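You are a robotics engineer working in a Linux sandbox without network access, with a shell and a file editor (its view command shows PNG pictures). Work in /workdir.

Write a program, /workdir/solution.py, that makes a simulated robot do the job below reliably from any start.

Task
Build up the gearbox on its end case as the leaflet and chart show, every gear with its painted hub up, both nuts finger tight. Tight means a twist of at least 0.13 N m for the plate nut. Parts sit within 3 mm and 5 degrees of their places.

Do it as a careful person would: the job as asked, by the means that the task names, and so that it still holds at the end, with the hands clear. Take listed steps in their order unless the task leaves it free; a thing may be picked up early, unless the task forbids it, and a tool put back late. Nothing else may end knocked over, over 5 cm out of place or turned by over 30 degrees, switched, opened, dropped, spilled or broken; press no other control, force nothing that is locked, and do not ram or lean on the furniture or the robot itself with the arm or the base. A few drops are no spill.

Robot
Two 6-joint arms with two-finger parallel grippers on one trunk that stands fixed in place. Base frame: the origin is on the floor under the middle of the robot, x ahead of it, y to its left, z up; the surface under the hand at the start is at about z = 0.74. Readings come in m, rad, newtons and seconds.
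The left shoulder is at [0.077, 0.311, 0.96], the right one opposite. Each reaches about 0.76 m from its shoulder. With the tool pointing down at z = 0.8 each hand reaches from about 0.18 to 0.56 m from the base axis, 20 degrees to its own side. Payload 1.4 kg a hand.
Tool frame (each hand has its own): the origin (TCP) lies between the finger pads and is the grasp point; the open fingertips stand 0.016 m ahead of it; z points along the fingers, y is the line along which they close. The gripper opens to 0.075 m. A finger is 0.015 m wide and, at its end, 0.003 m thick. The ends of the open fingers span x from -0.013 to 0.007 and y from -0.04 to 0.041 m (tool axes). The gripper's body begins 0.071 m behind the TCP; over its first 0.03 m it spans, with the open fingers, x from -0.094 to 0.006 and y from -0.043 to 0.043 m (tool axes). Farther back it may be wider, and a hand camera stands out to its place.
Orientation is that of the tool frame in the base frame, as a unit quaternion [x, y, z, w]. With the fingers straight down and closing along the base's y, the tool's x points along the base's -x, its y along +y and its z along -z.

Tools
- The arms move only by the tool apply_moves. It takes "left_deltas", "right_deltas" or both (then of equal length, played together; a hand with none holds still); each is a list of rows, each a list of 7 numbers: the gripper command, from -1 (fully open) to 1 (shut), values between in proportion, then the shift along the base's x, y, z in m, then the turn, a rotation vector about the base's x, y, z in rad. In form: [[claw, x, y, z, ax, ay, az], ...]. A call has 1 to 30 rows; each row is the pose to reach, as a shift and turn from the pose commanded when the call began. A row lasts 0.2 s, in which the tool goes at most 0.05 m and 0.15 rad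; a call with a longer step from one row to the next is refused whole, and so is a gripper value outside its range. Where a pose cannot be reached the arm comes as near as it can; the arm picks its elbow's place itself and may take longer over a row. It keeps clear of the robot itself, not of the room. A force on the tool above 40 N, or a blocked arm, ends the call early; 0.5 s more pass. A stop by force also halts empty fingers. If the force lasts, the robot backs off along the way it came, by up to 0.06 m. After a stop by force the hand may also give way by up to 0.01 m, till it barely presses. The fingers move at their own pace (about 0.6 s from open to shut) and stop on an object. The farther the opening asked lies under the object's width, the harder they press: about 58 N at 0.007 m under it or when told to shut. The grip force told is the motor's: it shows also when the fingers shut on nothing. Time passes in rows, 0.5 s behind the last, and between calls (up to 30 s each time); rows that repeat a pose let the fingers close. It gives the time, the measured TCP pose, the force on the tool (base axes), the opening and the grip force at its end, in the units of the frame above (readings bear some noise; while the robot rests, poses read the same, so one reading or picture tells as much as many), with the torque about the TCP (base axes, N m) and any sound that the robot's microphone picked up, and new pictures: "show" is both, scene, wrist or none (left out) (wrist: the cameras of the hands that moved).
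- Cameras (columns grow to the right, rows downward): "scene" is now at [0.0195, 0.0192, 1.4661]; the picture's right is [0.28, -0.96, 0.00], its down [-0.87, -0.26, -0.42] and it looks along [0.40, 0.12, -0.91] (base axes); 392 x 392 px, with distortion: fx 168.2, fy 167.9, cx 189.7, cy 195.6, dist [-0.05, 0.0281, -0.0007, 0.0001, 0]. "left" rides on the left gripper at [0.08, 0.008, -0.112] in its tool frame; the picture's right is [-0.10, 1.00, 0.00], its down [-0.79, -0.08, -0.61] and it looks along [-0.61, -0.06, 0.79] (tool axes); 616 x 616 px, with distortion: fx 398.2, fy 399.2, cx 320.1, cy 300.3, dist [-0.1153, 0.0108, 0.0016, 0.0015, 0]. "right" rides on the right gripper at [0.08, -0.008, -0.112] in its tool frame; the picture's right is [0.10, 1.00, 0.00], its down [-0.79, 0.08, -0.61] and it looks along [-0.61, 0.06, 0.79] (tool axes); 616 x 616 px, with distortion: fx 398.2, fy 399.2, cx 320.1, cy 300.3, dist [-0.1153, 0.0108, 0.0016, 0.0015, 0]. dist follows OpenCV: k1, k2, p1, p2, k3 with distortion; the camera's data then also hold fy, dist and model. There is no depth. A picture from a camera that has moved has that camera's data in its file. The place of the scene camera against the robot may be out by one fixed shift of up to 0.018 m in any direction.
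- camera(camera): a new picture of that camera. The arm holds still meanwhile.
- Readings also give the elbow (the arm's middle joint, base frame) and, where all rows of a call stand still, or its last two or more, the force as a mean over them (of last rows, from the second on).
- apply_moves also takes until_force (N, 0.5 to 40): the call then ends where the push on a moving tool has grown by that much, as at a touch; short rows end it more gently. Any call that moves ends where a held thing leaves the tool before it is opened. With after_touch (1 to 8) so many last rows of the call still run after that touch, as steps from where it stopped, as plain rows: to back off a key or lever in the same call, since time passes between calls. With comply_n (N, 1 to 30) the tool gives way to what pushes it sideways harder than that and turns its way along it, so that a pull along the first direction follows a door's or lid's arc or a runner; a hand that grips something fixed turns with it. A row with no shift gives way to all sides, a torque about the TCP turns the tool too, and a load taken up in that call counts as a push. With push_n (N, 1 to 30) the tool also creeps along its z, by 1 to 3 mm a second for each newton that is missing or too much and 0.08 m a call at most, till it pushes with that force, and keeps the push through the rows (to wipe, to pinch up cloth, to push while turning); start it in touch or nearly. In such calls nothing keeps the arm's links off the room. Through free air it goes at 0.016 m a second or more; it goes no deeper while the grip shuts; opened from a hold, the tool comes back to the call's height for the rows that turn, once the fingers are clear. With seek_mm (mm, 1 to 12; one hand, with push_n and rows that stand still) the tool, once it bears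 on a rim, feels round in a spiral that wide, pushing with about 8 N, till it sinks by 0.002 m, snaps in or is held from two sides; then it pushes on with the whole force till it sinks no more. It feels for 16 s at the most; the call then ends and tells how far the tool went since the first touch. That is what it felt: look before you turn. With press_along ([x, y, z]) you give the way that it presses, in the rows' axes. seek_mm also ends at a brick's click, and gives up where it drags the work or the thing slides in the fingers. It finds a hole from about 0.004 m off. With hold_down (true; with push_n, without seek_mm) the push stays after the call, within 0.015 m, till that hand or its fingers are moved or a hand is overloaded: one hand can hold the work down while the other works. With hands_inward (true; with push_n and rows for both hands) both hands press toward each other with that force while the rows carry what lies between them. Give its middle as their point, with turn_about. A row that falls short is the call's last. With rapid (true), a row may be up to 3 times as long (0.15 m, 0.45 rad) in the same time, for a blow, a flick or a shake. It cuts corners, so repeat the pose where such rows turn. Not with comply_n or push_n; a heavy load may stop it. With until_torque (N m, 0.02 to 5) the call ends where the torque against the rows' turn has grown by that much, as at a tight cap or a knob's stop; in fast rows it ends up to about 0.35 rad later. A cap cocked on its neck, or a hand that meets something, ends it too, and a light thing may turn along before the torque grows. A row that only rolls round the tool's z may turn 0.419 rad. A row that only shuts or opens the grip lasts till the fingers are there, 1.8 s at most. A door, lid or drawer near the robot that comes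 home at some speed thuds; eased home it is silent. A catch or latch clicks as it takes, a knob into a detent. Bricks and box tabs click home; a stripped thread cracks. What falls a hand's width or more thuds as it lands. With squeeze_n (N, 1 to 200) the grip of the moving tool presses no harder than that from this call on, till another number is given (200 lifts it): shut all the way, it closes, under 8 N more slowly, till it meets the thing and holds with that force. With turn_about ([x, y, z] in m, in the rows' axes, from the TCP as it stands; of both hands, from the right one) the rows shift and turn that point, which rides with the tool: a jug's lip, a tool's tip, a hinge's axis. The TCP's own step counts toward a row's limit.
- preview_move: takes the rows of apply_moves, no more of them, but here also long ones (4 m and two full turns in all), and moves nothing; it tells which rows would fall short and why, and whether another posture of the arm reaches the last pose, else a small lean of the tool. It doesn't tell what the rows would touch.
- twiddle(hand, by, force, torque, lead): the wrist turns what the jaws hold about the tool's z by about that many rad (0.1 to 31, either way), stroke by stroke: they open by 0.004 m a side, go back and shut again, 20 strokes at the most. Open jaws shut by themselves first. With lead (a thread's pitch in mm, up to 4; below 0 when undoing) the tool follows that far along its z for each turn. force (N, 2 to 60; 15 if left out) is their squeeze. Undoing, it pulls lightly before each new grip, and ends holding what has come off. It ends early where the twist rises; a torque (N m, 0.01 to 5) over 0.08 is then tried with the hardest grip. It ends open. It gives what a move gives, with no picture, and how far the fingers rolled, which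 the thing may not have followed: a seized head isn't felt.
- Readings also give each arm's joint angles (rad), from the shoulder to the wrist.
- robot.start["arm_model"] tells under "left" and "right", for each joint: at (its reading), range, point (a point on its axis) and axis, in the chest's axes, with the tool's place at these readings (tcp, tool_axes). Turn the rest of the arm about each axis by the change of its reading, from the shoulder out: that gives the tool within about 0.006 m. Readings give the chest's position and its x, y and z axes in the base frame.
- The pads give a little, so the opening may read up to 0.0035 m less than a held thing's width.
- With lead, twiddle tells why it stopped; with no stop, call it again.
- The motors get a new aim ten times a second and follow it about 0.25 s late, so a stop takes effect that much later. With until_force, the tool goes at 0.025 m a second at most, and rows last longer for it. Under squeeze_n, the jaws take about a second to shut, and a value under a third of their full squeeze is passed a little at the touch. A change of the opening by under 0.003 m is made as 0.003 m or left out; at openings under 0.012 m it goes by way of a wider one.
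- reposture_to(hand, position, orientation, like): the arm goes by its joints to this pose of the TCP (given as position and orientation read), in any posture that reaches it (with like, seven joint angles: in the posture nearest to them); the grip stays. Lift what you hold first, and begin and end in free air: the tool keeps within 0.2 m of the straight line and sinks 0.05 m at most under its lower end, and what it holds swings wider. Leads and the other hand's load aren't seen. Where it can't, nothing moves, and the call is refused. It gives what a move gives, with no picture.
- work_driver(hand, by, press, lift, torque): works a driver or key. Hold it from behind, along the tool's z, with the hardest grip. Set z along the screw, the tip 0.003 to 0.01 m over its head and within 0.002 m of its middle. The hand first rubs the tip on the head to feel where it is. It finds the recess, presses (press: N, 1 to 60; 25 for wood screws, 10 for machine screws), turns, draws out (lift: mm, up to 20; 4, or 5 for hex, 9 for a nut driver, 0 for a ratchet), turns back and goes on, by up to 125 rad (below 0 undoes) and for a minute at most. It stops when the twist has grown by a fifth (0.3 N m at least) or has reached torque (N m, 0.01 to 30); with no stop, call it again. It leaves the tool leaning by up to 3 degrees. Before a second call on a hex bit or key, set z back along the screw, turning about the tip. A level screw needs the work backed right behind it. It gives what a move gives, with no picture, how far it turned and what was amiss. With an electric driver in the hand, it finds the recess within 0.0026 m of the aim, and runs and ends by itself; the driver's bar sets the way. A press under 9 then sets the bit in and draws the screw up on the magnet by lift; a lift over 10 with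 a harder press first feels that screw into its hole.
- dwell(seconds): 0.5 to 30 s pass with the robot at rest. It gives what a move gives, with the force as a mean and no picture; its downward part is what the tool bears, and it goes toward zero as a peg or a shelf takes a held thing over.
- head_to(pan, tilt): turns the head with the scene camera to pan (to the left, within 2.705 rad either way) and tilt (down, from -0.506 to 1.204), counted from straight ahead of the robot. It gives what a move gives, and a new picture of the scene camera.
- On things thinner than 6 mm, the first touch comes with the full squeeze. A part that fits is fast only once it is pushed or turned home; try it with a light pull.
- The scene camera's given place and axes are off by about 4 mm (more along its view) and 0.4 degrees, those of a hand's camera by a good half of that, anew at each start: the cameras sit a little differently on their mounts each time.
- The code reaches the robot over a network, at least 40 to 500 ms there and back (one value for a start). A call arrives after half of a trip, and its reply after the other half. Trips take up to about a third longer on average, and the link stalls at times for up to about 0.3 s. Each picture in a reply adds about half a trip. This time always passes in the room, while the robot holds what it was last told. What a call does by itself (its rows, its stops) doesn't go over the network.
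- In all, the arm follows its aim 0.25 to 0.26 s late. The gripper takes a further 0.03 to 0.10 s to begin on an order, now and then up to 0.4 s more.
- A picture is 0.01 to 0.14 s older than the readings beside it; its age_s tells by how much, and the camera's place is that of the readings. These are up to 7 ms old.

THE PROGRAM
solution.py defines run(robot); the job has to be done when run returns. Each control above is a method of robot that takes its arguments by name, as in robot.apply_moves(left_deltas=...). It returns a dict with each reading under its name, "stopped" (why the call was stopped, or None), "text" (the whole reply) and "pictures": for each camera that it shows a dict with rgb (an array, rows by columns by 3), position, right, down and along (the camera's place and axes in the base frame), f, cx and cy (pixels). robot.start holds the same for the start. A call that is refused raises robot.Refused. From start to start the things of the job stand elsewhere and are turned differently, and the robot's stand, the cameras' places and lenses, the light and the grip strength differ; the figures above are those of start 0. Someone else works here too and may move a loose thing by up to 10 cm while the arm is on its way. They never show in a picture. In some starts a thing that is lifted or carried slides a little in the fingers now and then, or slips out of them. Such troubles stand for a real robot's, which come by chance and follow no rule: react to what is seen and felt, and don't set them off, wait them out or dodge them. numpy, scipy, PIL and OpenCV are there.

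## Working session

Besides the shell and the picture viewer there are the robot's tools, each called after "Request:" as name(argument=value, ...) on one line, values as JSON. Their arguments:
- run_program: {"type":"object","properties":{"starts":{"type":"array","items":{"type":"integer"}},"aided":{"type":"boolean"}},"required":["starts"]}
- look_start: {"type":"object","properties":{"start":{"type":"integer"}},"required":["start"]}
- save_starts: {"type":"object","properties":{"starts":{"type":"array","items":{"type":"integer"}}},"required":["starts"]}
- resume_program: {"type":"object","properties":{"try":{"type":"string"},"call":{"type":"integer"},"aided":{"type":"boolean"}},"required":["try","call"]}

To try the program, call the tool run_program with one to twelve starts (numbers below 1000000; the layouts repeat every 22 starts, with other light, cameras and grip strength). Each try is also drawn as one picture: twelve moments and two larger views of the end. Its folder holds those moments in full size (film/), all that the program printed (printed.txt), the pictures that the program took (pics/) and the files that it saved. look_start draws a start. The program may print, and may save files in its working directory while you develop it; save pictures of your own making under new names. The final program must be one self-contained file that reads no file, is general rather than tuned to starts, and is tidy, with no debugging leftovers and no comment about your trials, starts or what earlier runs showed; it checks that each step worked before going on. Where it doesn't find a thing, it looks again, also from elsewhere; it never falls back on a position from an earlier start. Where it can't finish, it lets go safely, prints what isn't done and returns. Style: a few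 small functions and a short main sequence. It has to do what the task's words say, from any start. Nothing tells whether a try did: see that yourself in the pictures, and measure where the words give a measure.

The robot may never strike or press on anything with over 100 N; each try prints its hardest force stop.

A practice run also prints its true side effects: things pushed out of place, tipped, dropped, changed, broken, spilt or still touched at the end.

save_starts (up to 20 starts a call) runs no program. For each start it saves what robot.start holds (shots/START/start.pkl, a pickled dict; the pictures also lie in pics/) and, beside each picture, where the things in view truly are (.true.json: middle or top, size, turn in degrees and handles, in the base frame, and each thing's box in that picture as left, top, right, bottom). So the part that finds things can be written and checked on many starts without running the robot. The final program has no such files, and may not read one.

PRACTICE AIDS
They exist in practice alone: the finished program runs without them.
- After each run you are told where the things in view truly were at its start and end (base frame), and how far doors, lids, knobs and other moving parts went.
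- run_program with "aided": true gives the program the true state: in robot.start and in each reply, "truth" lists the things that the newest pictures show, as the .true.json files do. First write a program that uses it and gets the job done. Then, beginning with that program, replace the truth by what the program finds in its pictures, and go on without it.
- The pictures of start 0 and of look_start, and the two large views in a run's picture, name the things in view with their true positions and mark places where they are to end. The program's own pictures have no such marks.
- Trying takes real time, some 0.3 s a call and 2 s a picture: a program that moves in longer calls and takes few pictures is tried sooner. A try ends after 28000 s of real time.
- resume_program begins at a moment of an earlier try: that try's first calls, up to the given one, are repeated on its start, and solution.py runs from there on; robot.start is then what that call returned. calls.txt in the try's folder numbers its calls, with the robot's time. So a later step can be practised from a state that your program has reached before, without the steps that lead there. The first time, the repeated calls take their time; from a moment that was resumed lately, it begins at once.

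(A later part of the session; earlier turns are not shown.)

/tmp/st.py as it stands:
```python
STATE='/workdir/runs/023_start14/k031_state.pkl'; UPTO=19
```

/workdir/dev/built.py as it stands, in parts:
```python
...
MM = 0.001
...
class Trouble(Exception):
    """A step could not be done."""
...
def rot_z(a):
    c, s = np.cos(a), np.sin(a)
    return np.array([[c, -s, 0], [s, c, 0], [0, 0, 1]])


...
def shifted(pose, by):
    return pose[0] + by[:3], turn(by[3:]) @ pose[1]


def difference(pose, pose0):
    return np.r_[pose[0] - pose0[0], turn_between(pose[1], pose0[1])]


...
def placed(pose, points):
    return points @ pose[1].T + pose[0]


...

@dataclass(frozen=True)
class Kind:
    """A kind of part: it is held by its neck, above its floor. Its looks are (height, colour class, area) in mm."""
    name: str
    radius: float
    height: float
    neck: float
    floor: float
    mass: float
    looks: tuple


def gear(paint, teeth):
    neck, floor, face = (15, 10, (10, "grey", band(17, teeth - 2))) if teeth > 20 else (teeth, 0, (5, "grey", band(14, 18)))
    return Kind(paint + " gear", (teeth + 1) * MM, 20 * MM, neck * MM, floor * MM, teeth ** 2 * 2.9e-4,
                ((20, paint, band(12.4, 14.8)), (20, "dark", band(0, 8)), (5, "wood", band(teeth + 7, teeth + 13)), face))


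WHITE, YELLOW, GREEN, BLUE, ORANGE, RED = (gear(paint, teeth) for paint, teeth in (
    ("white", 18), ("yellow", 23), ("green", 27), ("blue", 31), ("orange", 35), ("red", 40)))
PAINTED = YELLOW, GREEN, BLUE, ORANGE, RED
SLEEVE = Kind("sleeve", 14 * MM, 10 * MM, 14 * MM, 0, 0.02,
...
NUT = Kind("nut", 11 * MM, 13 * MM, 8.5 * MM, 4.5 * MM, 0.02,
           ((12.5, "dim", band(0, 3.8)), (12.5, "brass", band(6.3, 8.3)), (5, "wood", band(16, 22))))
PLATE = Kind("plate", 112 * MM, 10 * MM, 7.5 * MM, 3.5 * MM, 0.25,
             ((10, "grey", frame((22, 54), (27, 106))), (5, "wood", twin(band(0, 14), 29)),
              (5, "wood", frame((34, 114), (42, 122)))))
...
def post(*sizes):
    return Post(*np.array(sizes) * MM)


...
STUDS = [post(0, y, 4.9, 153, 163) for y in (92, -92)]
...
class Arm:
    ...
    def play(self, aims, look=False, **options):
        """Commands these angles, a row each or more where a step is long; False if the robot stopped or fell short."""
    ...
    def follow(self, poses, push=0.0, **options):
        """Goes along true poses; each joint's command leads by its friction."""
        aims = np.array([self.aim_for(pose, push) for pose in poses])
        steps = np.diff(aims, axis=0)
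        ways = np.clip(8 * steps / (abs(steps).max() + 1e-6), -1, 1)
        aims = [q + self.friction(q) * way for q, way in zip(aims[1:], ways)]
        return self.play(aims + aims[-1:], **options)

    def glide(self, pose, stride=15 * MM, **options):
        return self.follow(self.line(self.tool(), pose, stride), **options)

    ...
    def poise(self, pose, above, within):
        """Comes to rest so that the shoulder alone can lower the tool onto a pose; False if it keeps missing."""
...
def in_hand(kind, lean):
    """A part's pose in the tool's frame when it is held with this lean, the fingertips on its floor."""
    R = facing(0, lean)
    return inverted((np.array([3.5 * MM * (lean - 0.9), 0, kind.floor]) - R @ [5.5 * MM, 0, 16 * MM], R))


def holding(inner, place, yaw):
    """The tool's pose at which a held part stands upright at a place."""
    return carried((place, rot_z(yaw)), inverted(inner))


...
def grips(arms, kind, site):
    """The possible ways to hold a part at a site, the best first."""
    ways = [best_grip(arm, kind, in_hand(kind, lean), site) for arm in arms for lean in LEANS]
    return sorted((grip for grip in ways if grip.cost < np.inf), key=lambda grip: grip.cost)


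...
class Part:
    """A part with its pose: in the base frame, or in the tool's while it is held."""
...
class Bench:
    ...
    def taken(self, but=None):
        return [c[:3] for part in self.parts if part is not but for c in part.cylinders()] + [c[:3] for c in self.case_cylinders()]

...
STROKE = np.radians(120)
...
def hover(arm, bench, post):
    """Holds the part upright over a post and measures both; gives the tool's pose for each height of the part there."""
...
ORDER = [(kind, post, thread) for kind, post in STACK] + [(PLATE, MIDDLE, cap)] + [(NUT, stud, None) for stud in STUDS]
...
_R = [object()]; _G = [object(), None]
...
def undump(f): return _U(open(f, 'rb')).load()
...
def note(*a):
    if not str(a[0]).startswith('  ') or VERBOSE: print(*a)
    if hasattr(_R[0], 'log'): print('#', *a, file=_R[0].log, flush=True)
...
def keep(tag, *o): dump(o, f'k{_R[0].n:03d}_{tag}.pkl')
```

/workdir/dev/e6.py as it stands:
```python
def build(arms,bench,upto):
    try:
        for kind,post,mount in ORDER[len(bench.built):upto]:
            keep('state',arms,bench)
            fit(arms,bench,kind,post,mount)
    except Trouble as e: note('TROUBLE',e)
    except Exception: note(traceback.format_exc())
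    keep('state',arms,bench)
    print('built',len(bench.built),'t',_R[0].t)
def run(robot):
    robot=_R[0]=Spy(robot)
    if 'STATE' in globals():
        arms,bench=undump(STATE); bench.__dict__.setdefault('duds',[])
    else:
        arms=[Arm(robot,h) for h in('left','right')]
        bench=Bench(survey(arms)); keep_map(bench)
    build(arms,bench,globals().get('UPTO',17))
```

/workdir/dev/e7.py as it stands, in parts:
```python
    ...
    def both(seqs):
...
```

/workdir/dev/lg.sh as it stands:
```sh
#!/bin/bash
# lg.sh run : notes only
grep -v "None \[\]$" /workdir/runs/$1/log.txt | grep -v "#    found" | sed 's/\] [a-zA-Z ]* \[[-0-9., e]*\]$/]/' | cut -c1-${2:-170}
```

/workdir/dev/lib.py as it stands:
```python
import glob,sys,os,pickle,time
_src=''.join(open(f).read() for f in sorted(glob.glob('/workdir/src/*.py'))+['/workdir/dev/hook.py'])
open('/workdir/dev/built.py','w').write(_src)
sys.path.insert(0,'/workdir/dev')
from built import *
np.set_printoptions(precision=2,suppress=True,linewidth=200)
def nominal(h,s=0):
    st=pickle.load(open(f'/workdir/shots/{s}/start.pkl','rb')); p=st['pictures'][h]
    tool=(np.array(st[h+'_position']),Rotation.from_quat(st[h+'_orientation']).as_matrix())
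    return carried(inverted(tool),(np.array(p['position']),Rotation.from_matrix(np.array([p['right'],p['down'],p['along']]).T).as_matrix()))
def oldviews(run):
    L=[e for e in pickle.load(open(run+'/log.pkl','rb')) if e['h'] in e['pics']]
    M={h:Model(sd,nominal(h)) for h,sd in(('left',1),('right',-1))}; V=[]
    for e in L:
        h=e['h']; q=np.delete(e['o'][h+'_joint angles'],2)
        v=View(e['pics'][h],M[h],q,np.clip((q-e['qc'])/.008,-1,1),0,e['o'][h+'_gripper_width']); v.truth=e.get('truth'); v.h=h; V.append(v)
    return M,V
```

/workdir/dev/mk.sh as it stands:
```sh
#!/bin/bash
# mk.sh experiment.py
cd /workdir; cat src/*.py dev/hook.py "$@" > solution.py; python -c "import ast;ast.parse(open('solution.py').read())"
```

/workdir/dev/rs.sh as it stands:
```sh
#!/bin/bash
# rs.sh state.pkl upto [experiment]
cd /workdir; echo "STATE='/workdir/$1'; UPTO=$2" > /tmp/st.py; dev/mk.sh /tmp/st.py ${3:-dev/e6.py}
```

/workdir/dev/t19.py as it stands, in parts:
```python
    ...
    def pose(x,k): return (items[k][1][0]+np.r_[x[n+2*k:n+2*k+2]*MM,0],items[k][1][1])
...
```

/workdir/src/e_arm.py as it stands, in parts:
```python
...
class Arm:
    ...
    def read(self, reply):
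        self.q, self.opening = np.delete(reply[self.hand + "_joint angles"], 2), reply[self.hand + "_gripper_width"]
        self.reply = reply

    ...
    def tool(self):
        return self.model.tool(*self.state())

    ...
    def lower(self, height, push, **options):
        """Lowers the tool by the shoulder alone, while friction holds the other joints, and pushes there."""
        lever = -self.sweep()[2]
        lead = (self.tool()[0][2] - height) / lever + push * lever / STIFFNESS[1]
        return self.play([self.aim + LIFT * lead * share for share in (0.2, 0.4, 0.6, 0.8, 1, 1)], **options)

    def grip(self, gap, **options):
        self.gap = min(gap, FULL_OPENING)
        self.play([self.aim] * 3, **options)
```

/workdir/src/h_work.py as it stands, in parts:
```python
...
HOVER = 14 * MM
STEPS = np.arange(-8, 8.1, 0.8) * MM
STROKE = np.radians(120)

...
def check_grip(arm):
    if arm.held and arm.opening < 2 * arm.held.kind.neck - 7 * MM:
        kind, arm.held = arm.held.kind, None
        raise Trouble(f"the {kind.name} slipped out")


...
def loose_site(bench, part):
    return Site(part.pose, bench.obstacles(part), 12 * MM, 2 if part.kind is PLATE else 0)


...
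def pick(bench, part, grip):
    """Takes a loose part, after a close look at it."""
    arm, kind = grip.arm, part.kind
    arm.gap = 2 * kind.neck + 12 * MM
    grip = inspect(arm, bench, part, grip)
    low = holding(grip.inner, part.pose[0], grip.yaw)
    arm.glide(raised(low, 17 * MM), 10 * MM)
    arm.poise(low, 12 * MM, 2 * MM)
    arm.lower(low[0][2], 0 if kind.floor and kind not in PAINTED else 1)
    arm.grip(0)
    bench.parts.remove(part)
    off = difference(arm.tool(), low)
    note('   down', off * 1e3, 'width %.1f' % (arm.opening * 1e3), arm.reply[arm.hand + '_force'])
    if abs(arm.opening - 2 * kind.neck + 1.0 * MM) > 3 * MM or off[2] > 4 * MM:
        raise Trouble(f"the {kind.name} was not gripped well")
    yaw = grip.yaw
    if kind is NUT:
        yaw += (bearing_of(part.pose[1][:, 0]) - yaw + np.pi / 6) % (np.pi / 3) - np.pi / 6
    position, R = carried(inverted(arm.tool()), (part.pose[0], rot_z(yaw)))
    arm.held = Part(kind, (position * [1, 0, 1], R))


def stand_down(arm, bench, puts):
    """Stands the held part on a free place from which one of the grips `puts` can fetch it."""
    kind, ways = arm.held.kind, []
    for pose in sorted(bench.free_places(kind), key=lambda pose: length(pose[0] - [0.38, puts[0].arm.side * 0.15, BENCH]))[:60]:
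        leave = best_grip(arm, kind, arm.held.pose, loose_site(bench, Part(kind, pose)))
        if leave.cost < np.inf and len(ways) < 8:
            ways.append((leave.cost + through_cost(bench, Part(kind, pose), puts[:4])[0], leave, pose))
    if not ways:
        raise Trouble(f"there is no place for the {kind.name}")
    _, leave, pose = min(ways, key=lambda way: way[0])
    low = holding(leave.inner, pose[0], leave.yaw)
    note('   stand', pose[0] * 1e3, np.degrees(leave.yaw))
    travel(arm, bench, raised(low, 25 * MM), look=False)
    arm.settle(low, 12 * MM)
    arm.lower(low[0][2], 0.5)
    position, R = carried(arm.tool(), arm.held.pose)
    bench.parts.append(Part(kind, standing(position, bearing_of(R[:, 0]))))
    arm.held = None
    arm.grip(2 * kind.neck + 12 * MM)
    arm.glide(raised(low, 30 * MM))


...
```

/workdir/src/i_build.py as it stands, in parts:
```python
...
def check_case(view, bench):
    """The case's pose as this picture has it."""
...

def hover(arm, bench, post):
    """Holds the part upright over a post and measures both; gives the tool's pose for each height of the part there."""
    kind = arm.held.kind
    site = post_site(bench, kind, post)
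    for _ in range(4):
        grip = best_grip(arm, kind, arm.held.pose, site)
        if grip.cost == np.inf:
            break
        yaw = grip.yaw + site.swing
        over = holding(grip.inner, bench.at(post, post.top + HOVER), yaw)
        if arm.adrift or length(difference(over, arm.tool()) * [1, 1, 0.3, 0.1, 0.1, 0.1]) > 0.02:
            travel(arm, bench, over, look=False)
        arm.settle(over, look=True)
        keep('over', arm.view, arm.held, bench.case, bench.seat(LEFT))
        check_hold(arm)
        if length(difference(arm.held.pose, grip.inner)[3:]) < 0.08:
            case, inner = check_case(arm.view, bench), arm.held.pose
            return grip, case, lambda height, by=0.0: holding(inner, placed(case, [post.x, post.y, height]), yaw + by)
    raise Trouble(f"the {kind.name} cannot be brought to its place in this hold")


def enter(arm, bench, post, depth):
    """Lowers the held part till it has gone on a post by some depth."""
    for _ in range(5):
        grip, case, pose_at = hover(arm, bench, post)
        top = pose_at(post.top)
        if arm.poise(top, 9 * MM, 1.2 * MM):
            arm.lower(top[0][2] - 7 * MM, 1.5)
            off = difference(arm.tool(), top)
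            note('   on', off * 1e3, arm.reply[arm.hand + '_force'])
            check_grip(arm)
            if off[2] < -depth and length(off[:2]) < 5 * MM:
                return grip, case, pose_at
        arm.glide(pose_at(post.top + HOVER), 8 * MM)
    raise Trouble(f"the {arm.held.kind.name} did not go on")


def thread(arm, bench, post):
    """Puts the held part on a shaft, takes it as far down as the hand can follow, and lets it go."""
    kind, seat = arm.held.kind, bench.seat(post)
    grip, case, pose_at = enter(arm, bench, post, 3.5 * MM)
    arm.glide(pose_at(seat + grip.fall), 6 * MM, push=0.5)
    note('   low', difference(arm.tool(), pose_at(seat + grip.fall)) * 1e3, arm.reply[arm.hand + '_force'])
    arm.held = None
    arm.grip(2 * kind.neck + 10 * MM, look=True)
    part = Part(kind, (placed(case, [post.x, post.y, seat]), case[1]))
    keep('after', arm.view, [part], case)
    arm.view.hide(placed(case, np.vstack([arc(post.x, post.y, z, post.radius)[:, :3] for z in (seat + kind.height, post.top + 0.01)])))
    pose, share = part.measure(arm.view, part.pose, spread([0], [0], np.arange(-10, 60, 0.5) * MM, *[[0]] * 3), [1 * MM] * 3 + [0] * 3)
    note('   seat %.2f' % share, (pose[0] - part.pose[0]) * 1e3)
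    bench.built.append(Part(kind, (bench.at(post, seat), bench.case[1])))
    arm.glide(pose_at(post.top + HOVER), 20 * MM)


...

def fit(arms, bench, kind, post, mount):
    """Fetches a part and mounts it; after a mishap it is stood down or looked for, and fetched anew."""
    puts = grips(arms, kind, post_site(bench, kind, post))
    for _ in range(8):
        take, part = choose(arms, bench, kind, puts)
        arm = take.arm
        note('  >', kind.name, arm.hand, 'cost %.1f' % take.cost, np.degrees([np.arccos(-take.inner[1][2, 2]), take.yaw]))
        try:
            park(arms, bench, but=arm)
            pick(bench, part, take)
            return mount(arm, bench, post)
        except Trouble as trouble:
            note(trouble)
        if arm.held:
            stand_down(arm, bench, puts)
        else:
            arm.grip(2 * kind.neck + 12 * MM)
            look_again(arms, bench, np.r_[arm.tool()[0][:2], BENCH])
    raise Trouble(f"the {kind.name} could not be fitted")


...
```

View /workdir/runs/026_start14/film.png

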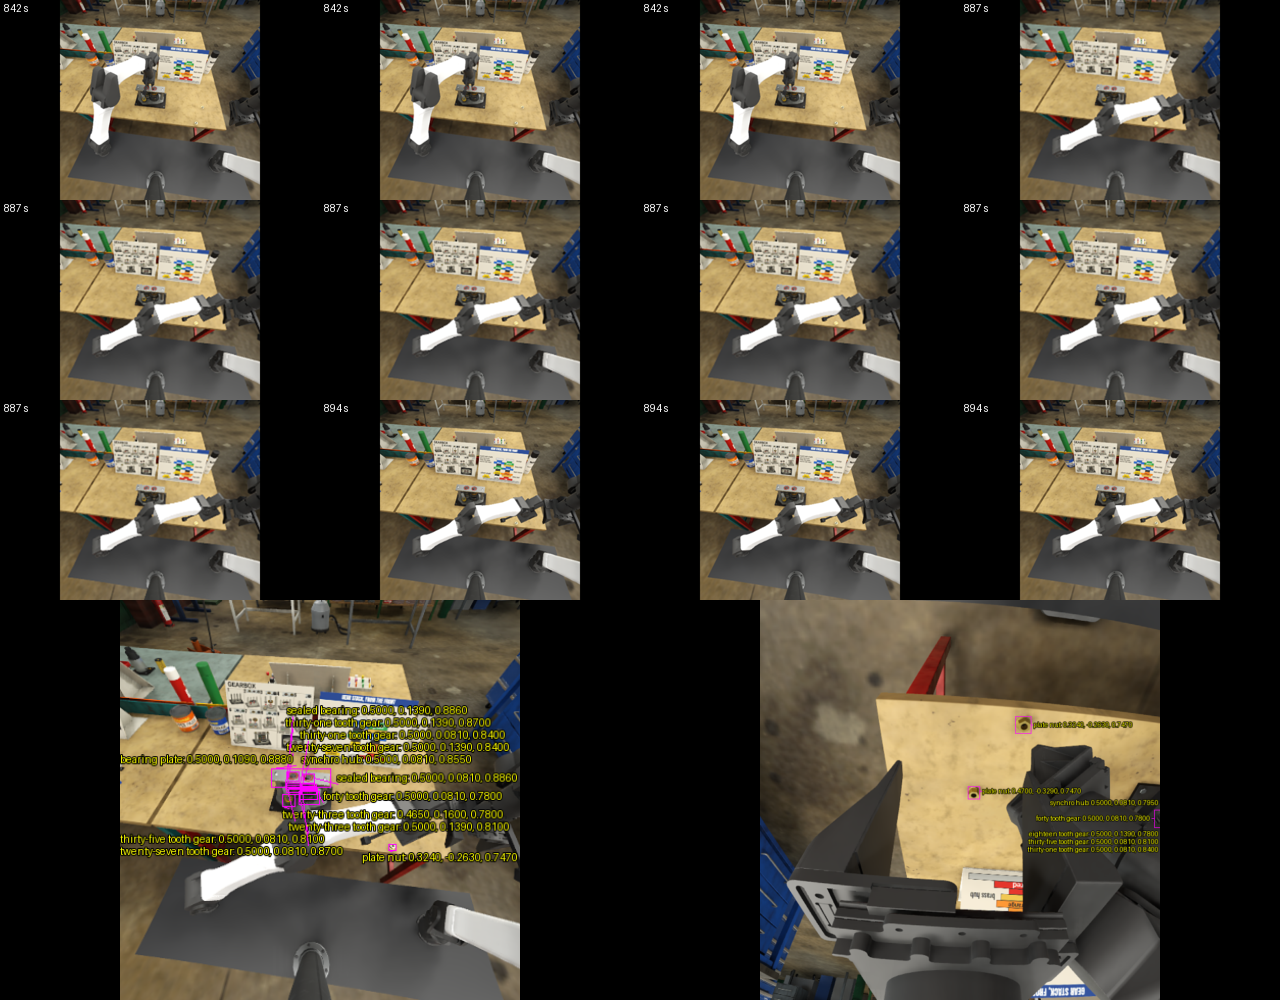

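```bash
cd /workdir; for r in 024 025 026; do grep -A3 "poise" runs/${r}_start14/log.txt | head -5 | cut -c1-260; done; grep -h "down \[" runs/020_start1[14]/log.txt | cut -c1-80 | head -60
```

```text
#    poise [ 1.2 -1.5  9.5] [ 3.2  2.3 -0.5  2.7  1.6  4.7] None [-0.0074, -0.0204, 0.0151, -0.0155, 0.0071, -0.0117, 0.0, 5.9103, 3.4961, 1.0933, 0.075, -0.0324]
4 855.9 apply_moves {'left_deltas': 6, 'show': 'none'} None []
5 857.5 apply_moves {'left_deltas': 3, 'show': 'none'} None []
#    down [-0.  -3.2  3.5 -9.8 -0.9  2. ] width 15.9 [-1.1, 4.1, 0.1]
--
#    poise [ 2.2 -0.8 10.4] [ 3.3  2.4 -0.4  1.3  0.4  6.1] None [-0.0077, -0.0205, 0.0112, -0.0108, 0.011, -0.0162, 0.0, 5.9106, 3.4964, 1.0913, 0.0682, -0.0297]
4 857.1 apply_moves {'left_deltas': 9, 'show': 'none'} None []
#    poise [ 0.8 -1.2 11.4] [ 2.9  0.5  2.7  0.4 -1.3  6.5] None [-0.0061, -0.0215, 0.0126, -0.012, 0.014, -0.0153, 0.0, 5.9107, 3.5002, 1.0957, 0.0662, -0.0296]
5 858.9 apply_moves {'left_deltas': 6, 'show': 'none'} None []
6 860.3 apply_moves {'left_deltas': 3, 'show': 'none'} None []
#    poise [ 1.1 -1.  10.3] [ 2.7  3.6 -2.1  3.3 -0.3  4.7] None [-0.0063, -0.0246, 0.0204, -0.0175, 0.0131, -0.0118, 0.0, 5.9141, 3.5018, 1.0978, 0.0668, -0.0301]
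4 856.3 apply_moves {'left_deltas': 6, 'show': 'none'} None []
5 857.7 apply_moves {'left_deltas': 3, 'show': 'none'} None []
#    down [  1.2  -3.8   5.5 -12.   -2.8   2.1] width 15.9 [-2.5, 3.3, 0.8]
#    down [ 1.4 -1.5 -0.2 -2.2  1.4  4.3] width 28.7 [-4.2, 0.4, 2.4]
#    down [ 0.4 -0.9  0.3  0.3  5.8  0.1] width 28.7 [-2.0, 3.5, 4.5]
#    down [-0.3 -0.9  0.6 -0.   1.5 -3.3] width 28.7 [-2.0, 3.7, 3.6]
#    down [ 0.6 -0.7  1.3 -4.2  0.1 -1.3] width 29.3 [-5.9, -0.5, 2.0]
#    down [ 2.5 -1.5 -0.3 -0.2 -0.2  2.1] width 0.0 [-7.0, 0.4, 1.6]
#    down [ 0.6 -1.4 -0.2 -4.4  0.2  1.1] width 33.8 [-3.4, 1.2, 0.5]
#    down [ 0.1 -2.1  0.2  0.8  5.2  1.4] width 55.0 [-1.9, 1.4, 2.0]
#    down [-0.  -1.  -0.3 -3.5  8.2 -1.7] width 26.4 [-2.0, 4.6, 1.3]
#    down [ 0.5 -0.1  0.3 -6.9 -0.9  5.1] width 29.2 [-3.8, 0.0, 2.4]
#    down [ 0.6 -0.9 -0.1 -2.   0.7  0.9] width 28.7 [-1.5, 0.3, 1.7]
#    down [ 0.5  3.4 -1.9 14.5  1.   7.4] width 26.6 [-3.7, 1.1, 0.3]
#    down [ 1.9  2.2  1.4  4.  -5.9  5.8] width 26.3 [1.4, -0.9, 1.1]
#    down [ 0.4 -1.7  0.8 -4.7  1.2  1.3] width 29.0 [-5.8, 0.7, 2.0]
#    down [ 0.9  0.6  0.3 -0.9 -3.2  3.3] width 29.2 [-3.6, -0.8, 3.1]
#    down [-1.1  1.9 -0.5  4.4  2.4  1.3] width 55.0 [-2.2, 0.1, 1.4]
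#    down [-0.7 -0.3 -1.1  2.9  6.8 -0.2] width 54.6 [-1.4, 1.2, 1.5]
#    down [ 0.3  2.1  1.2  4.2 -1.8  0.1] width 26.6 [-4.9, -1.6, 2.1]
#    down [ 1.5 -1.9  0.1  0.8  4.   0.6] width 28.7 [-1.3, 0.3, 4.0]
#    down [ 1.1 -1.6  0.7 -3.6 -2.6 -3.2] width 28.9 [-8.1, 3.7, 1.7]
#    down [ 0.3 -0.4 -0.8 -0.1  3.5 -3.5] width 40.6 [-2.2, -0.4, 2.3]
#    down [ 0.3 -0.5 -0.7 -2.7  4.7  1.6] width 40.7 [-1.4, 2.9, 1.0]
#    down [ 0.2  0.1 -0.2  2.3  2.2  0.2] width 40.2 [-3.0, -0.7, 2.1]
#    down [ 1.8  0.1  0.2  1.5 -1.  -2. ] width 28.6 [-2.1, -1.1, 4.6]
#    down [ 0.8 -2.  -0.5 -2.3  5.3 -0. ] width 29.1 [-2.3, -0.7, 1.0]
#    down [ 1.4 -2.7  1.7 -5.9 -2.8 -0.8] width 33.3 [-3.5, 0.1, 1.9]
#    down [-0.4  0.  -0.5 11.   8.4  0.1] width 55.0 [-1.8, 2.6, 2.3]
#    down [-0.3 -0.2 -1.4  1.3  6.  -0. ] width 26.8 [-1.7, 4.0, 0.8]
#    down [ 1.9 -1.5  0.6 -3.1 -2.2  2.3] width 28.9 [-3.6, -0.8, 1.5]
#    down [ 0.9 -1.4  0.7 -2.7 -0.7 -1.6] width 28.9 [-1.5, 0.8, 0.7]
#    down [-0.4 -1.9 -0.2 -4.3  6.  -2.3] width 26.4 [-1.7, 1.4, 1.0]
#    down [-0.1 -0.5 -1.3  6.   6.4  0.3] width 26.7 [-4.3, 4.7, 2.9]
#    down [-0.2  0.1  0.3 -2.5  5.2  3.1] width 29.0 [-3.7, -0.7, 2.3]
#    down [ 2.6 -1.   1.4  1.2 -4.7 -6.7] width 28.9 [-3.1, -1.9, 1.5]
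#    down [ 0.4  0.3 -0.6  3.   0.3 -2.5] width 54.3 [-5.6, -1.3, 1.6]
#    down [-1.  -0.7 -0.8 -0.3  2.3 -1.5] width 54.7 [-1.2, 3.6, 1.5]
#    down [ 0.   2.4 -0.3  6.6  2.5  0.2] width 26.4 [-1.6, -2.4, 1.1]
#    down [ 0.4 -2.2  0.3 -7.1 -1.2 -0.5] width 26.3 [-1.6, 1.6, 0.5]
#    down [ 0.1 -0.3  0.6  2.   8.5  0.2] width 29.3 [-3.9, 0.5, 1.2]
#    down [ 1.9  0.5  3.6 -0.3 -8.   2.3] width 29.1 [-4.7, 0.8, 4.3]
#    down [ 1.9  0.3 -0.6  1.4 -0.2  1.9] width 40.7 [-3.2, 0.4, 1.4]
#    down [ 1.5 -0.4  0.1  3.2  2.6 -0.8] width 40.2 [-2.3, 3.3, 1.0]
#    down [-1.2  2.4 -0.5  6.3  3.3  0.9] width 40.2 [-1.6, -0.9, 2.4]
#    down [-1.5 -0.2 -1.3  4.3  3.5 -0.8] width 40.6 [-1.6, 2.9, 2.1]
```

```bash
cd /workdir; python - <<'E'
p='src/e_arm.py'; s=open(p).read()
s=s.replace('''    def grip(self, gap''','''    def land(self, height, push):
        """Lowers the tool to a height at which it is meant to arrive; the shoulder may stick on the way."""
        for _ in range(3):
            self.lower(height, push)
            if self.tool()[0][2] < height + 1.5 * MM:
                break

    def grip(self, gap''')
open(p,'w').write(s)
p='src/h_work.py'; s=open(p).read()
s=s.replace("    arm.lower(low[0][2], 0 if kind.floor and kind not in PAINTED else 1)","    arm.land(low[0][2], 0 if kind in (NUT, PLATE) else 1)")
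s=s.replace("    arm.lower(low[0][2], 0.5)","    arm.land(low[0][2], 0.5)")
open(p,'w').write(s)
E
dev/rs.sh runs/023_start14/k031_state.pkl 19 dev/e14.py; cat > /tmp/d.py <<'E'
import sys; sys.path.insert(0,'/workdir/dev')
from lib import *
for f in ('dev/st/14.pkl','runs/023_start14/k031_state.pkl'):
    arms,bench=undump(f)
    print([(p.pose[0]*1e3).round() for p in bench.parts if p.kind is NUT], len(bench.walls))
    for p in bench.parts:
        if p.kind is NUT: print([(g.arm.hand,round(g.cost,2)) for g in grips(arms,NUT,loose_site(bench,p))][:4])
E
python /tmp/d.py
```

```text
[array([ 748., -467.,  740.]), array([ 337., -256.,  740.])] 219
[]
[('right', np.float64(0.5)), ('right', np.float64(0.52)), ('right', np.float64(0.6)), ('right', np.float64(0.61))]
[array([ 337., -255.,  740.]), array([ 484., -317.,  740.])] 219
[('right', np.float64(0.5)), ('right', np.float64(0.52)), ('right', np.float64(0.6)), ('right', np.float64(0.61))]
[('right', np.float64(0.45)), ('right', np.float64(0.46)), ('right', np.float64(0.49)), ('right', np.float64(0.57))]
```

Request:
resume_program(try="023_start14", call=341, aided=true)

```text
start 14: the program ran to its end; ended at 901 s after 17 calls; force stops 0; side effects: gb nut0 is still touched; picture: runs/027_start14/film.png
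truly, at the start (base frame, m): eighteen tooth gear middle [0.714, 0.285, 0.75], turned 37.0 degrees; forty tooth gear middle [0.642, 0.503, 0.75], turned -93.0 degrees; twenty-three tooth gear middle [0.513, 0.491, 0.75], turned -81.0 degrees; spacer sleeve middle [0.357, 0.096, 0.745], turned 117.0 degrees; synchro hub middle [0.641, -0.197, 0.745], turned -115.0 degrees; twenty-three tooth gear middle [0.382, 0.28, 0.75], turned 19.0 degrees; thirty-five tooth gear middle [0.392, 0.398, 0.75], turned -64.0 degrees; spacer sleeve middle [0.434, -0.136, 0.745], turned 130.0 degrees; spacer sleeve middle [0.617, -0.018, 0.745], turned -125.0 degrees; twenty-seven tooth gear middle [0.441, 0.498, 0.75], turned 88.0 degrees; thirty-one tooth gear middle [0.493, 0.397, 0.75], turned 95.0 degrees; spacer sleeve middle [0.345, -0.107, 0.745], turned 76.0 degrees; synchro hub middle [0.353, 0.002, 0.745], turned 42.0 degrees; thirty-one tooth gear middle [0.664, 0.141, 0.75], turned 150.0 degrees; twenty-seven tooth gear middle [0.55, 0.308, 0.75], turned 138.0 degrees; sealed bearing middle [0.528, -0.44, 0.746], turned 159.0 degrees
truly, at the end (base frame, m): eighteen tooth gear middle [0.5, 0.139, 0.78], turned 10.0 degrees; forty tooth gear middle [0.5, 0.081, 0.78], turned -105.0 degrees; twenty-three tooth gear middle [0.465, 0.16, 0.78], turned -123.0 degrees; synchro hub middle [0.5, 0.081, 0.855], turned -86.0 degrees; twenty-three tooth gear middle [0.5, 0.139, 0.81], turned 17.0 degrees; thirty-five tooth gear middle [0.5, 0.081, 0.81], turned -85.0 degrees; twenty-seven tooth gear middle [0.5, 0.139, 0.84], turned 32.0 degrees; thirty-one tooth gear middle [0.5, 0.081, 0.84], turned 78.0 degrees; spacer sleeve middle [0.5, 0.139, 0.795], turned 123.0 degrees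; synchro hub middle [0.5, 0.081, 0.795], turned 15.0 degrees; thirty-one tooth gear middle [0.5, 0.139, 0.87], turned 171.0 degrees; twenty-seven tooth gear middle [0.5, 0.081, 0.87], turned 112.0 degrees; sealed bearing middle [0.5, 0.081, 0.886], turned -127.0 degrees; sealed bearing middle [0.5, 0.139, 0.886], turned 174.0 degrees; bearing plate middle [0.5, 0.109, 0.888], turned 90.0 degrees; plate nut middle [0.5, 0.202, 0.908], turned -40.0 degrees
start [ 3.1  0.   1.2  3.2 -1.1  5. ] w 16.0 [-3.7, 1.7, 2.7] [-0.01, -0.02, -0.03] [([0.504, 0.202, 0.91], 80.0, 5)]
  ! 13 None ['the left tool went since the first touch: [0.0, -0.0033, -0.0003]']
sought [  2.7  -7.3   1.2  19.2 -19.8   7.8] w 15.9 [0.3, -0.1, 4.0] [0.0, 0.06, -0.04] [([0.504, 0.199, 0.91], 81.0, 6)]
synced [  2.7  -4.8   1.   22.5 -15.9   8.3] w 15.9 [-0.9, 0.5, 1.0] [0.01, 0.02, -0.04] [([0.504, 0.199, 0.91], 81.0, 6)]
turned [ 0.3  1.  -0.1  7.7  2.6 16. ] w 15.9 [-3.3, -0.7, 0.9] [0.09, 0.15, 0.05] [([0.5, 0.202, 0.908], -39.0, 0)]
pulled [ 0.1  0.6  1.3  6.1 -0.1  2.7] w 15.9 [-3.3, -1.0, -8.6] [-0.04, -0.08, 0.05] [([0.5, 0.202, 0.908], -40.0, 0)]
built 19 t 901.0
```

```bash
cd /workdir; dev/lg.sh 027_start14 200 | head -20;  dev/lg.sh 025_start14 200 | head -12; python dev/ov.py 2 60 4 runs/027_start14/k*_over.pkl runs/025_start14/k0[01]*_over.pkl
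```

```text
#   > nut left cost 0.6 [ 35.  -63.5]
#    loc 79 [-0.6 -0.3  0.  -0.1 -0.8 -1.8]
#    see 0.89 [ 0.4  0.1  0.1 -0.  -0.  46.9]
#    poise [ 1.7 -1.6 10.7] [ 3.1  3.1 -1.1  3.7  1.   5.5]
#    poise [ 1.5 -0.1 10.8] [ 3.9  1.9 -0.1  3.5  1.3  5.9]
#    down [-3.  -1.5  0.2 -0.9  6.4  2.7] width 16.0 [-1.1, 0.8, 0.5]
#    held 0.60 [-0.6  0.2 -0.   4.4 -3.1 15.6]
#    case 0.60 [-0.8 -0.4 -0.2 -1.7  2.2  0.6]
#    poise [-0.7  0.8  8.2] [ 4.4  4.8 -3.2  4.4  0.8  6.1]
#    on [ 3.1  0.   0.2  3.2 -1.1  5. ] [-4.2, 2.0, 2.5]
# start [ 3.1  0.   1.2  3.2 -1.1  5. ] w 16.0 [-3.7, 1.7, 2.7] [-0.01, -0.02, -0.03] [([0.504, 0.202, 0.91], 80.0, 5)]
13 893.4 apply_moves {'left_deltas': 2, 'show': 'wrist', 'push_n': 4, 'seek_mm': 5, 'press_along': [0, 0, -1]} None ['the left tool went since the first touch: [0.0, -0.0033, -0.0003]']
# sought [  2.7  -7.3   1.2  19.2 -19.8   7.8] w 15.9 [0.3, -0.1, 4.0] [0.0, 0.06, -0.04] [([0.504, 0.199, 0.91], 81.0, 6)]
# synced [  2.7  -4.8   1.   22.5 -15.9   8.3] w 15.9 [-0.9, 0.5, 1.0] [0.01, 0.02, -0.04] [([0.504, 0.199, 0.91], 81.0, 6)]
# turned [ 0.3  1.  -0.1  7.7  2.6 16. ] w 15.9 [-3.3, -0.7, 0.9] [0.09, 0.15, 0.05] [([0.5, 0.202, 0.908], -39.0, 0)]
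# pulled [ 0.1  0.6  1.3  6.1 -0.1  2.7] w 15.9 [-3.3, -1.0, -8.6] [-0.04, -0.08, 0.05] [([0.5, 0.202, 0.908], -40.0, 0)]
#   > nut left cost 0.6 [ 35.  -63.5]
#    loc 71 [-0.1 -0.  -0.1  0.3 -0.8 -1.2]
#    see 0.83 [ 0.6  0.2  0.1 -0.   0.  45.3]
#    poise [ 2.2 -0.8 10.4] [ 3.3  2.4 -0.4  1.3  0.4  6.1]
#    poise [ 0.8 -1.2 11.4] [ 2.9  0.5  2.7  0.4 -1.3  6.5]
#    down [-1.1 -0.9  1.7  0.   7.6  5.4] width 15.9 [-1.0, 1.7, 2.1]
#    held 0.67 [ 0.1  0.1 -0.2 17.4 -6.9  9.9]
#    case 0.58 [-0.8 -0.5 -0.2 -1.   1.6  0.3]
#    poise [-0.6 -0.2 10. ] [ 2.   2.5  1.4 -0.6 -2.3  4.7]
#    on [-1.3 -0.3 -1.1  1.4 12.5  2.8] [-5.0, 1.9, 2.0]
# start [-1.  -0.4 -0.1  1.  11.2  2.7] w 15.9 [-3.7, 1.6, 2.4] [0.03, 0.03, -0.04] [([0.498, 0.2, 0.909], 81.0, 1, {})]
# stirred [-1.6  1.3  0.1  2.4  5.4 -0.3] w 15.9 [3.6, -1.6, 3.7] [0.0, 0.02, 0.0] [([0.498, 0.2, 0.909], 80.0, 1, {})]
```

View /workdir/pics/m.png

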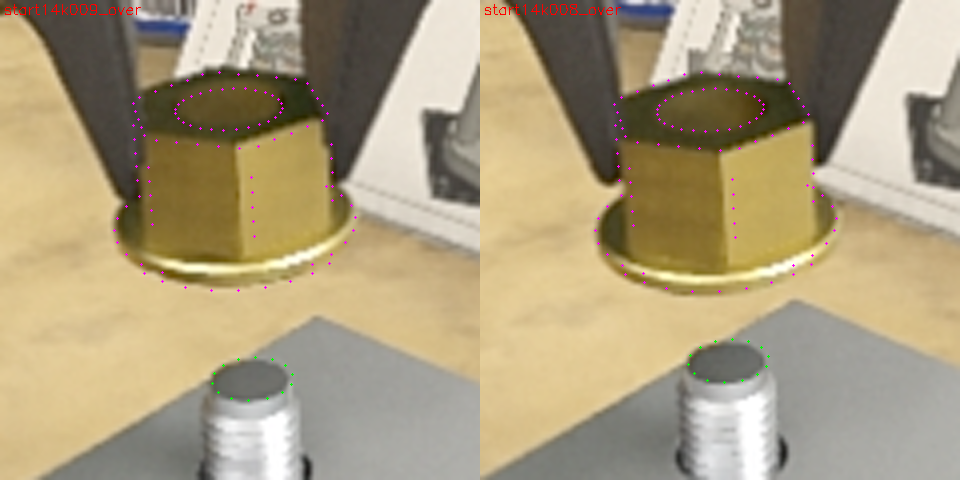

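```bash
cd /workdir; cat > dev/e14.py <<'E'
PITCH=1.5*MM
def nut_truth():
    T=_R[0].truth or []
    if isinstance(T,dict): T=T.get('things',T)
    return [(x['centre'],x['yaw'],x['tilt']) for x in T if 'nut' in x.get('name','') and x['centre'][2]>0.8]
def stroke(pose_at,height,stir=0.0,n=17):
    s=np.linspace(0,1,n); r,a=stir*np.sin(np.pi*s),6*np.pi*s
    return [shifted(pose_at(height-PITCH/3*u,-STROKE*u),np.r_[x,y,0,0,0,0]) for u,x,y in zip(s,r*np.cos(a),r*np.sin(a))]
def screw(arm,bench,post):
    h=arm.hand
    def say(tag,pose): note(tag,difference(arm.tool(),pose)*1e3,arm.reply[h+'_force'],nut_truth())
    for off in (0,0),(2,0),(-2,0),(0,2),(0,-2),(3.5,0),(-3.5,0),(0,0),(1,1),(-1,-1):
        grip, case, at = hover(arm, bench, post)
        d=np.r_[rot_z(grip.yaw+STROKE/2)[:2,:2]@off*MM,0,0,0,0]
        pose_at=lambda *a: shifted(at(*a),d)
        top=pose_at(post.top); height=post.top-1*MM
        arm.poise(top,8*MM,1.0*MM); arm.lower(top[0][2]-2*MM,0.5,look=True); say('   start',top); t0=nut_truth()
        arm.follow(stroke(pose_at,height,2.5*MM,29),push=1.0,look=True); say('   turned',pose_at(height,-STROKE)); t1=nut_truth()
        z=arm.tool()[0][2]
        arm.glide(pose_at(height+7*MM,-STROKE),3*MM); rise=arm.tool()[0][2]-z
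        note(off,t0,t1,'rise %.1f'%(rise*1e3))
        if rise<2.5*MM:
            arm.follow(stroke(at,height)[::-1]+[at(height,0.1),at(height,0.2),at(height,0.3)],push=-0.5); z=arm.tool()[0][2]
            arm.glide(at(height+7*MM,0.3),3*MM); rise=arm.tool()[0][2]-z
            if rise<2.5*MM: note('stuck'); break
            arm.glide(at(height+15*MM),3*MM)
        else: arm.glide(pose_at(height+15*MM,-STROKE),3*MM); arm.glide(at(height+15*MM),35*MM)
    bench.built.append(Part(NUT,(bench.at(post,post.foot),bench.case[1])))
ORDER[18:]=[(NUT,s,screw) for s in STUDS]
E
cat dev/e6.py >> dev/e14.py; dev/rs.sh runs/023_start14/k031_state.pkl 19 dev/e14.py
```

```text
(no output)
```

Request:
resume_program(try="023_start14", call=341, aided=true)

```text
start 14: the program ran to its end; ended at 1148 s after 93 calls; force stops 0; side effects: gb nut0 is still touched; picture: runs/028_start14/film.png
truly, at the start (base frame, m): eighteen tooth gear middle [0.714, 0.285, 0.75], turned 37.0 degrees; forty tooth gear middle [0.642, 0.503, 0.75], turned -93.0 degrees; twenty-three tooth gear middle [0.513, 0.491, 0.75], turned -81.0 degrees; spacer sleeve middle [0.357, 0.096, 0.745], turned 117.0 degrees; synchro hub middle [0.641, -0.197, 0.745], turned -115.0 degrees; twenty-three tooth gear middle [0.382, 0.28, 0.75], turned 19.0 degrees; thirty-five tooth gear middle [0.392, 0.398, 0.75], turned -64.0 degrees; spacer sleeve middle [0.434, -0.136, 0.745], turned 130.0 degrees; spacer sleeve middle [0.617, -0.018, 0.745], turned -125.0 degrees; twenty-seven tooth gear middle [0.441, 0.498, 0.75], turned 88.0 degrees; thirty-one tooth gear middle [0.493, 0.397, 0.75], turned 95.0 degrees; spacer sleeve middle [0.345, -0.107, 0.745], turned 76.0 degrees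; synchro hub middle [0.353, 0.002, 0.745], turned 42.0 degrees; thirty-one tooth gear middle [0.664, 0.141, 0.75], turned 150.0 degrees; twenty-seven tooth gear middle [0.55, 0.308, 0.75], turned 138.0 degrees; sealed bearing middle [0.528, -0.44, 0.746], turned 159.0 degrees
truly, at the end (base frame, m): eighteen tooth gear middle [0.5, 0.139, 0.78], turned 10.0 degrees; forty tooth gear middle [0.5, 0.081, 0.78], turned -105.0 degrees; twenty-three tooth gear middle [0.465, 0.16, 0.78], turned -123.0 degrees; synchro hub middle [0.5, 0.081, 0.855], turned -86.0 degrees; twenty-three tooth gear middle [0.5, 0.139, 0.81], turned 17.0 degrees; thirty-five tooth gear middle [0.5, 0.081, 0.81], turned -85.0 degrees; twenty-seven tooth gear middle [0.5, 0.139, 0.84], turned 32.0 degrees; thirty-one tooth gear middle [0.5, 0.081, 0.84], turned 78.0 degrees; synchro hub middle [0.5, 0.081, 0.795], turned 15.0 degrees; thirty-one tooth gear middle [0.5, 0.139, 0.87], turned 171.0 degrees; twenty-seven tooth gear middle [0.5, 0.081, 0.87], turned 112.0 degrees; sealed bearing middle [0.5, 0.081, 0.886], turned -127.0 degrees; sealed bearing middle [0.5, 0.139, 0.886], turned 174.0 degrees; bearing plate middle [0.5, 0.109, 0.888], turned 90.0 degrees; plate nut middle [0.502, 0.203, 0.921], turned 78.0 degrees; plate nut middle [0.47, -0.329, 0.747], turned 176.0 degrees
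(0, 0) [([0.5, 0.202, 0.908], 80.0, 0)] [([0.5, 0.202, 0.908], -39.0, 0)] rise 0.9
(2, 0) [([0.502, 0.203, 0.909], 82.0, 1)] [([0.5, 0.202, 0.908], -38.0, 0)] rise 1.7
(-2, 0) [([0.498, 0.2, 0.909], 83.0, 0)] [([0.5, 0.202, 0.908], -36.0, 0)] rise 0.9
(0, 2) [([0.5, 0.202, 0.908], 75.0, 0)] [([0.5, 0.202, 0.908], -43.0, 0)] rise 0.5
(0, -2) [([0.501, 0.2, 0.909], 76.0, 0)] [([0.5, 0.202, 0.908], -43.0, 0)] rise 1.1
(3.5, 0) [([0.502, 0.204, 0.909], 77.0, 0)] [([0.5, 0.202, 0.908], -42.0, 0)] rise 1.1
(-3.5, 0) [([0.498, 0.199, 0.909], 78.0, 1)] [([0.499, 0.197, 0.909], -42.0, 1)] rise 4.0
(0, 0) [([0.5, 0.202, 0.909], 77.0, 2)] [([0.5, 0.202, 0.908], -42.0, 0)] rise 0.9
(1, 1) [([0.5, 0.202, 0.908], 78.0, 0)] [([0.5, 0.202, 0.908], -42.0, 0)] rise 1.6
(-1, -1) [([0.5, 0.2, 0.909], 78.0, 0)] [([0.5, 0.202, 0.908], -41.0, 0)] rise 1.1
built 19 t 1147.6
```

```bash
cd /workdir; python - <<'E'
p='src/i_build.py'; s=open(p).read()
s=s.replace('''def hover(arm, bench, post):
    """Holds the part upright over a post and measures both; gives the tool's pose for each height of the part there."""''','''@dataclass
class Course:
    """How a part in some hold is brought down a post."""
    grip: Grip
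    case: tuple
    post: Post

    def at(self, height, turned=0.0):
        """The tool's pose with the part at that height."""
        return holding(self.grip.inner, placed(self.case, [self.post.x, self.post.y, height]), self.grip.yaw + turned)

    def stroke(self, height, stir=0.0):
        """The poses of a clockwise stroke down a thread; stirring feels for the thread's start."""
        steps = np.linspace(0, 1, 29 if stir else 17)
        offs = stir * np.sin(np.pi * steps) * np.array([np.cos(6 * np.pi * steps), np.sin(6 * np.pi * steps), 0 * steps])
        return [(position + off, R) for step, off in zip(steps, offs.T)
                for position, R in [self.at(height - LEAD * step, -STROKE * step)]]


def hover(arm, bench, post):
    """Holds the part upright over a post and measures both."""''')
s=s.replace('''            case, inner = check_case(arm.view, bench), arm.held.pose
            return grip, case, lambda height, by=0.0: holding(inner, placed(case, [post.x, post.y, height]), yaw + by)
''','''            return Course(grip._replace(inner=arm.held.pose, yaw=yaw), check_case(arm.view, bench), post)
''')
s=s.replace('''        grip, case, pose_at = hover(arm, bench, post)
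        top = pose_at(post.top)''','''        course = hover(arm, bench, post)
        top = course.at(post.top)''').replace("                return grip, case, pose_at\n","                return course\n")
s=s.replace("    grip, case, pose_at = enter(arm, bench, post, 3.5 * MM)\n","    course = enter(arm, bench, post, 3.5 * MM)\n    grip, case = course.grip, course.case\n").replace("pose_at(","course.at(")
s=s.replace('''def fit(arms''','''def start_nut(arm, bench, post):
    """Turns the held nut onto its stud, till a light pull shows that the thread has taken."""
    for _ in range(6):
        course = hover(arm, bench, post)
        top = course.at(post.top)
        arm.poise(top, 8 * MM, 1 * MM)
        arm.lower(top[0][2] - 2 * MM, 0.5)
        arm.follow(course.stroke(post.top - 1 * MM, 2.5 * MM), push=1)
        low = arm.tool()[0][2]
        arm.glide(course.at(post.top + 8 * MM, -STROKE), 3 * MM)
        check_grip(arm)
        note('   pull %.1f' % ((arm.tool()[0][2] - low) * 1e3))
        if arm.tool()[0][2] - low < 3.5 * MM:
            arm.glide(course.at(post.top - 1.5 * MM, -STROKE), 3 * MM)
            return course
        arm.glide(course.at(post.top + HOVER, -STROKE), 8 * MM)
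    raise Trouble("the nut did not take its thread")


def fit(arms''')
open(p,'w').write(s)
p='src/h_work.py'; s=open(p).read()
s=s.replace("STROKE = np.radians(120)","STROKE, LEAD = np.radians(120), 0.5 * MM"); open(p,'w').write(s)
E
cat > dev/e14.py <<'E'
def nut_truth():
    T=_R[0].truth or []
    if isinstance(T,dict): T=T.get('things',T)
    return [(x['centre'],x['yaw'],x['tilt']) for x in T if 'nut' in x.get('name','') and x['centre'][2]>0.8]
def screw(arm,bench,post):
    h=arm.hand
    def say(tag,pose): note(tag,difference(arm.tool(),pose)*1e3,'w %.1f'%(arm.opening*1e3),arm.reply[h+'_force'],arm.reply[h+'_ft_torque'],nut_truth())
    course=start_nut(arm,bench,post)
    course.grip=course.grip._replace(inner=in_hand(NUT,np.arccos(-course.grip.inner[1][2,2])))
    for k in range(24):
        height=max(post.top-1.5*MM-LEAD*k,post.foot)
        arm.grip(2*NUT.neck+16*MM)
        arm.follow(course.stroke(height)[::-1][:-1]+[course.at(height)])
        arm.grip(0,squeeze_n=15)
        say('   shut',course.at(height))
        ok=arm.follow(course.stroke(height),look=k>14,until_torque=0.15)
        say(('' if k>14 or not ok else '  ')+'turn %d %s'%(k,ok),course.at(height-LEAD,-STROKE))
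        if not ok: break
    arm.play([arm.aim],look=True); keep('over',arm.view,arm.held,course.case,0.15); keep('nut',arm,course)
    say('end',course.at(height))
    bench.built.append(Part(NUT,(bench.at(post,post.foot),bench.case[1])))
ORDER[18:]=[(NUT,s,screw) for s in STUDS]
E
cat dev/e6.py >> dev/e14.py; dev/rs.sh runs/023_start14/k031_state.pkl 19 dev/e14.py
```

```text
(no output)
```

Request:
resume_program(try="023_start14", call=341, aided=true)

```text
start 14: the program ran to its end; ended at 892 s after 21 calls; force stops 0; side effects: none; picture: runs/029_start14/film.png
truly, at the start (base frame, m): eighteen tooth gear middle [0.714, 0.285, 0.75], turned 37.0 degrees; forty tooth gear middle [0.642, 0.503, 0.75], turned -93.0 degrees; twenty-three tooth gear middle [0.513, 0.491, 0.75], turned -81.0 degrees; spacer sleeve middle [0.357, 0.096, 0.745], turned 117.0 degrees; synchro hub middle [0.641, -0.197, 0.745], turned -115.0 degrees; twenty-three tooth gear middle [0.382, 0.28, 0.75], turned 19.0 degrees; thirty-five tooth gear middle [0.392, 0.398, 0.75], turned -64.0 degrees; spacer sleeve middle [0.434, -0.136, 0.745], turned 130.0 degrees; spacer sleeve middle [0.617, -0.018, 0.745], turned -125.0 degrees; twenty-seven tooth gear middle [0.441, 0.498, 0.75], turned 88.0 degrees; thirty-one tooth gear middle [0.493, 0.397, 0.75], turned 95.0 degrees; spacer sleeve middle [0.345, -0.107, 0.745], turned 76.0 degrees; synchro hub middle [0.353, 0.002, 0.745], turned 42.0 degrees; thirty-one tooth gear middle [0.664, 0.141, 0.75], turned 150.0 degrees; twenty-seven tooth gear middle [0.55, 0.308, 0.75], turned 138.0 degrees; sealed bearing middle [0.528, -0.44, 0.746], turned 159.0 degrees
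truly, at the end (base frame, m): eighteen tooth gear middle [0.5, 0.139, 0.78], turned 10.0 degrees; forty tooth gear middle [0.5, 0.081, 0.78], turned -105.0 degrees; twenty-three tooth gear middle [0.465, 0.16, 0.78], turned -123.0 degrees; synchro hub middle [0.5, 0.081, 0.855], turned -86.0 degrees; twenty-three tooth gear middle [0.5, 0.139, 0.81], turned 17.0 degrees; thirty-five tooth gear middle [0.5, 0.081, 0.81], turned -85.0 degrees; twenty-seven tooth gear middle [0.5, 0.139, 0.84], turned 32.0 degrees; thirty-one tooth gear middle [0.5, 0.081, 0.84], turned 78.0 degrees; thirty-one tooth gear middle [0.5, 0.139, 0.87], turned 171.0 degrees; twenty-seven tooth gear middle [0.5, 0.081, 0.87], turned 112.0 degrees; sealed bearing middle [0.5, 0.081, 0.886], turned -127.0 degrees; sealed bearing middle [0.5, 0.139, 0.886], turned 174.0 degrees; bearing plate middle [0.5, 0.109, 0.888], turned 90.0 degrees; plate nut middle [0.324, -0.264, 0.747], turned -29.0 degrees; plate nut middle [0.47, -0.329, 0.747], turned 176.0 degrees
the nut was not gripped well
  ! 17 None ['left hand out of reach, approached as far as the arm can: row 30 (row 30: the arm would meet the other arm; short by 0.008 m and 0.035 rad)', 'the left forearm leant on something, up to 5 N']
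  ! 18 None ['taken']
the left arm was stopped on its way
Traceback (most recent call last):
  File "solution.py", line 1587, in build
    fit(arms,bench,kind,post,mount)
    ~~~^^^^^^^^^^^^^^^^^^^^^^^^^^^^
  File "solution.py", line 1500, in fit
    pick(bench, part, take)
    ~~~~^^^^^^^^^^^^^^^^^^^
  File "solution.py", line 1302, in pick
    grip = inspect(arm, bench, part, grip)
  File "solution.py", line 1286, in inspect
    travel(arm, bench, raised(holding(grip.inner, part.pose[0], grip.yaw), 40 * MM))
    ~~~~~~^^^^^^^^^^^^^^^^^^^^^^^^^^^^^^^^^^^^^^^^^^^^^^^^^^^^^^^^^^^^^^^^^^^^^^^^^^
  File "solution.py", line 1208, in travel
    arm.reposture(arm.aim)
    ~~~~~~~~~~~~~^^^^^^^^^
  File "solution.py", line 849, in reposture
    self.read(self.robot.reposture_to(hand=self.hand, position=position.tolist(), like=np.insert(q, 2, 0).tolist(),
              ~~~~~~~~~~~~~~~~~~~~~~~^^^^^^^^^^^^^^^^^^^^^^^^^^^^^^^^^^^^^^^^^^^^^^^^^^^^^^^^^^^^^^^^^^^^^^^^^^^^^^
  File "solution.py", line 1548, in call
    o = getattr(s.r, name)(**k); s.n += 1; s.t = o.get('t', s.t)
Refused: it found no way there; nothing moved

built 18 t 891.6
```

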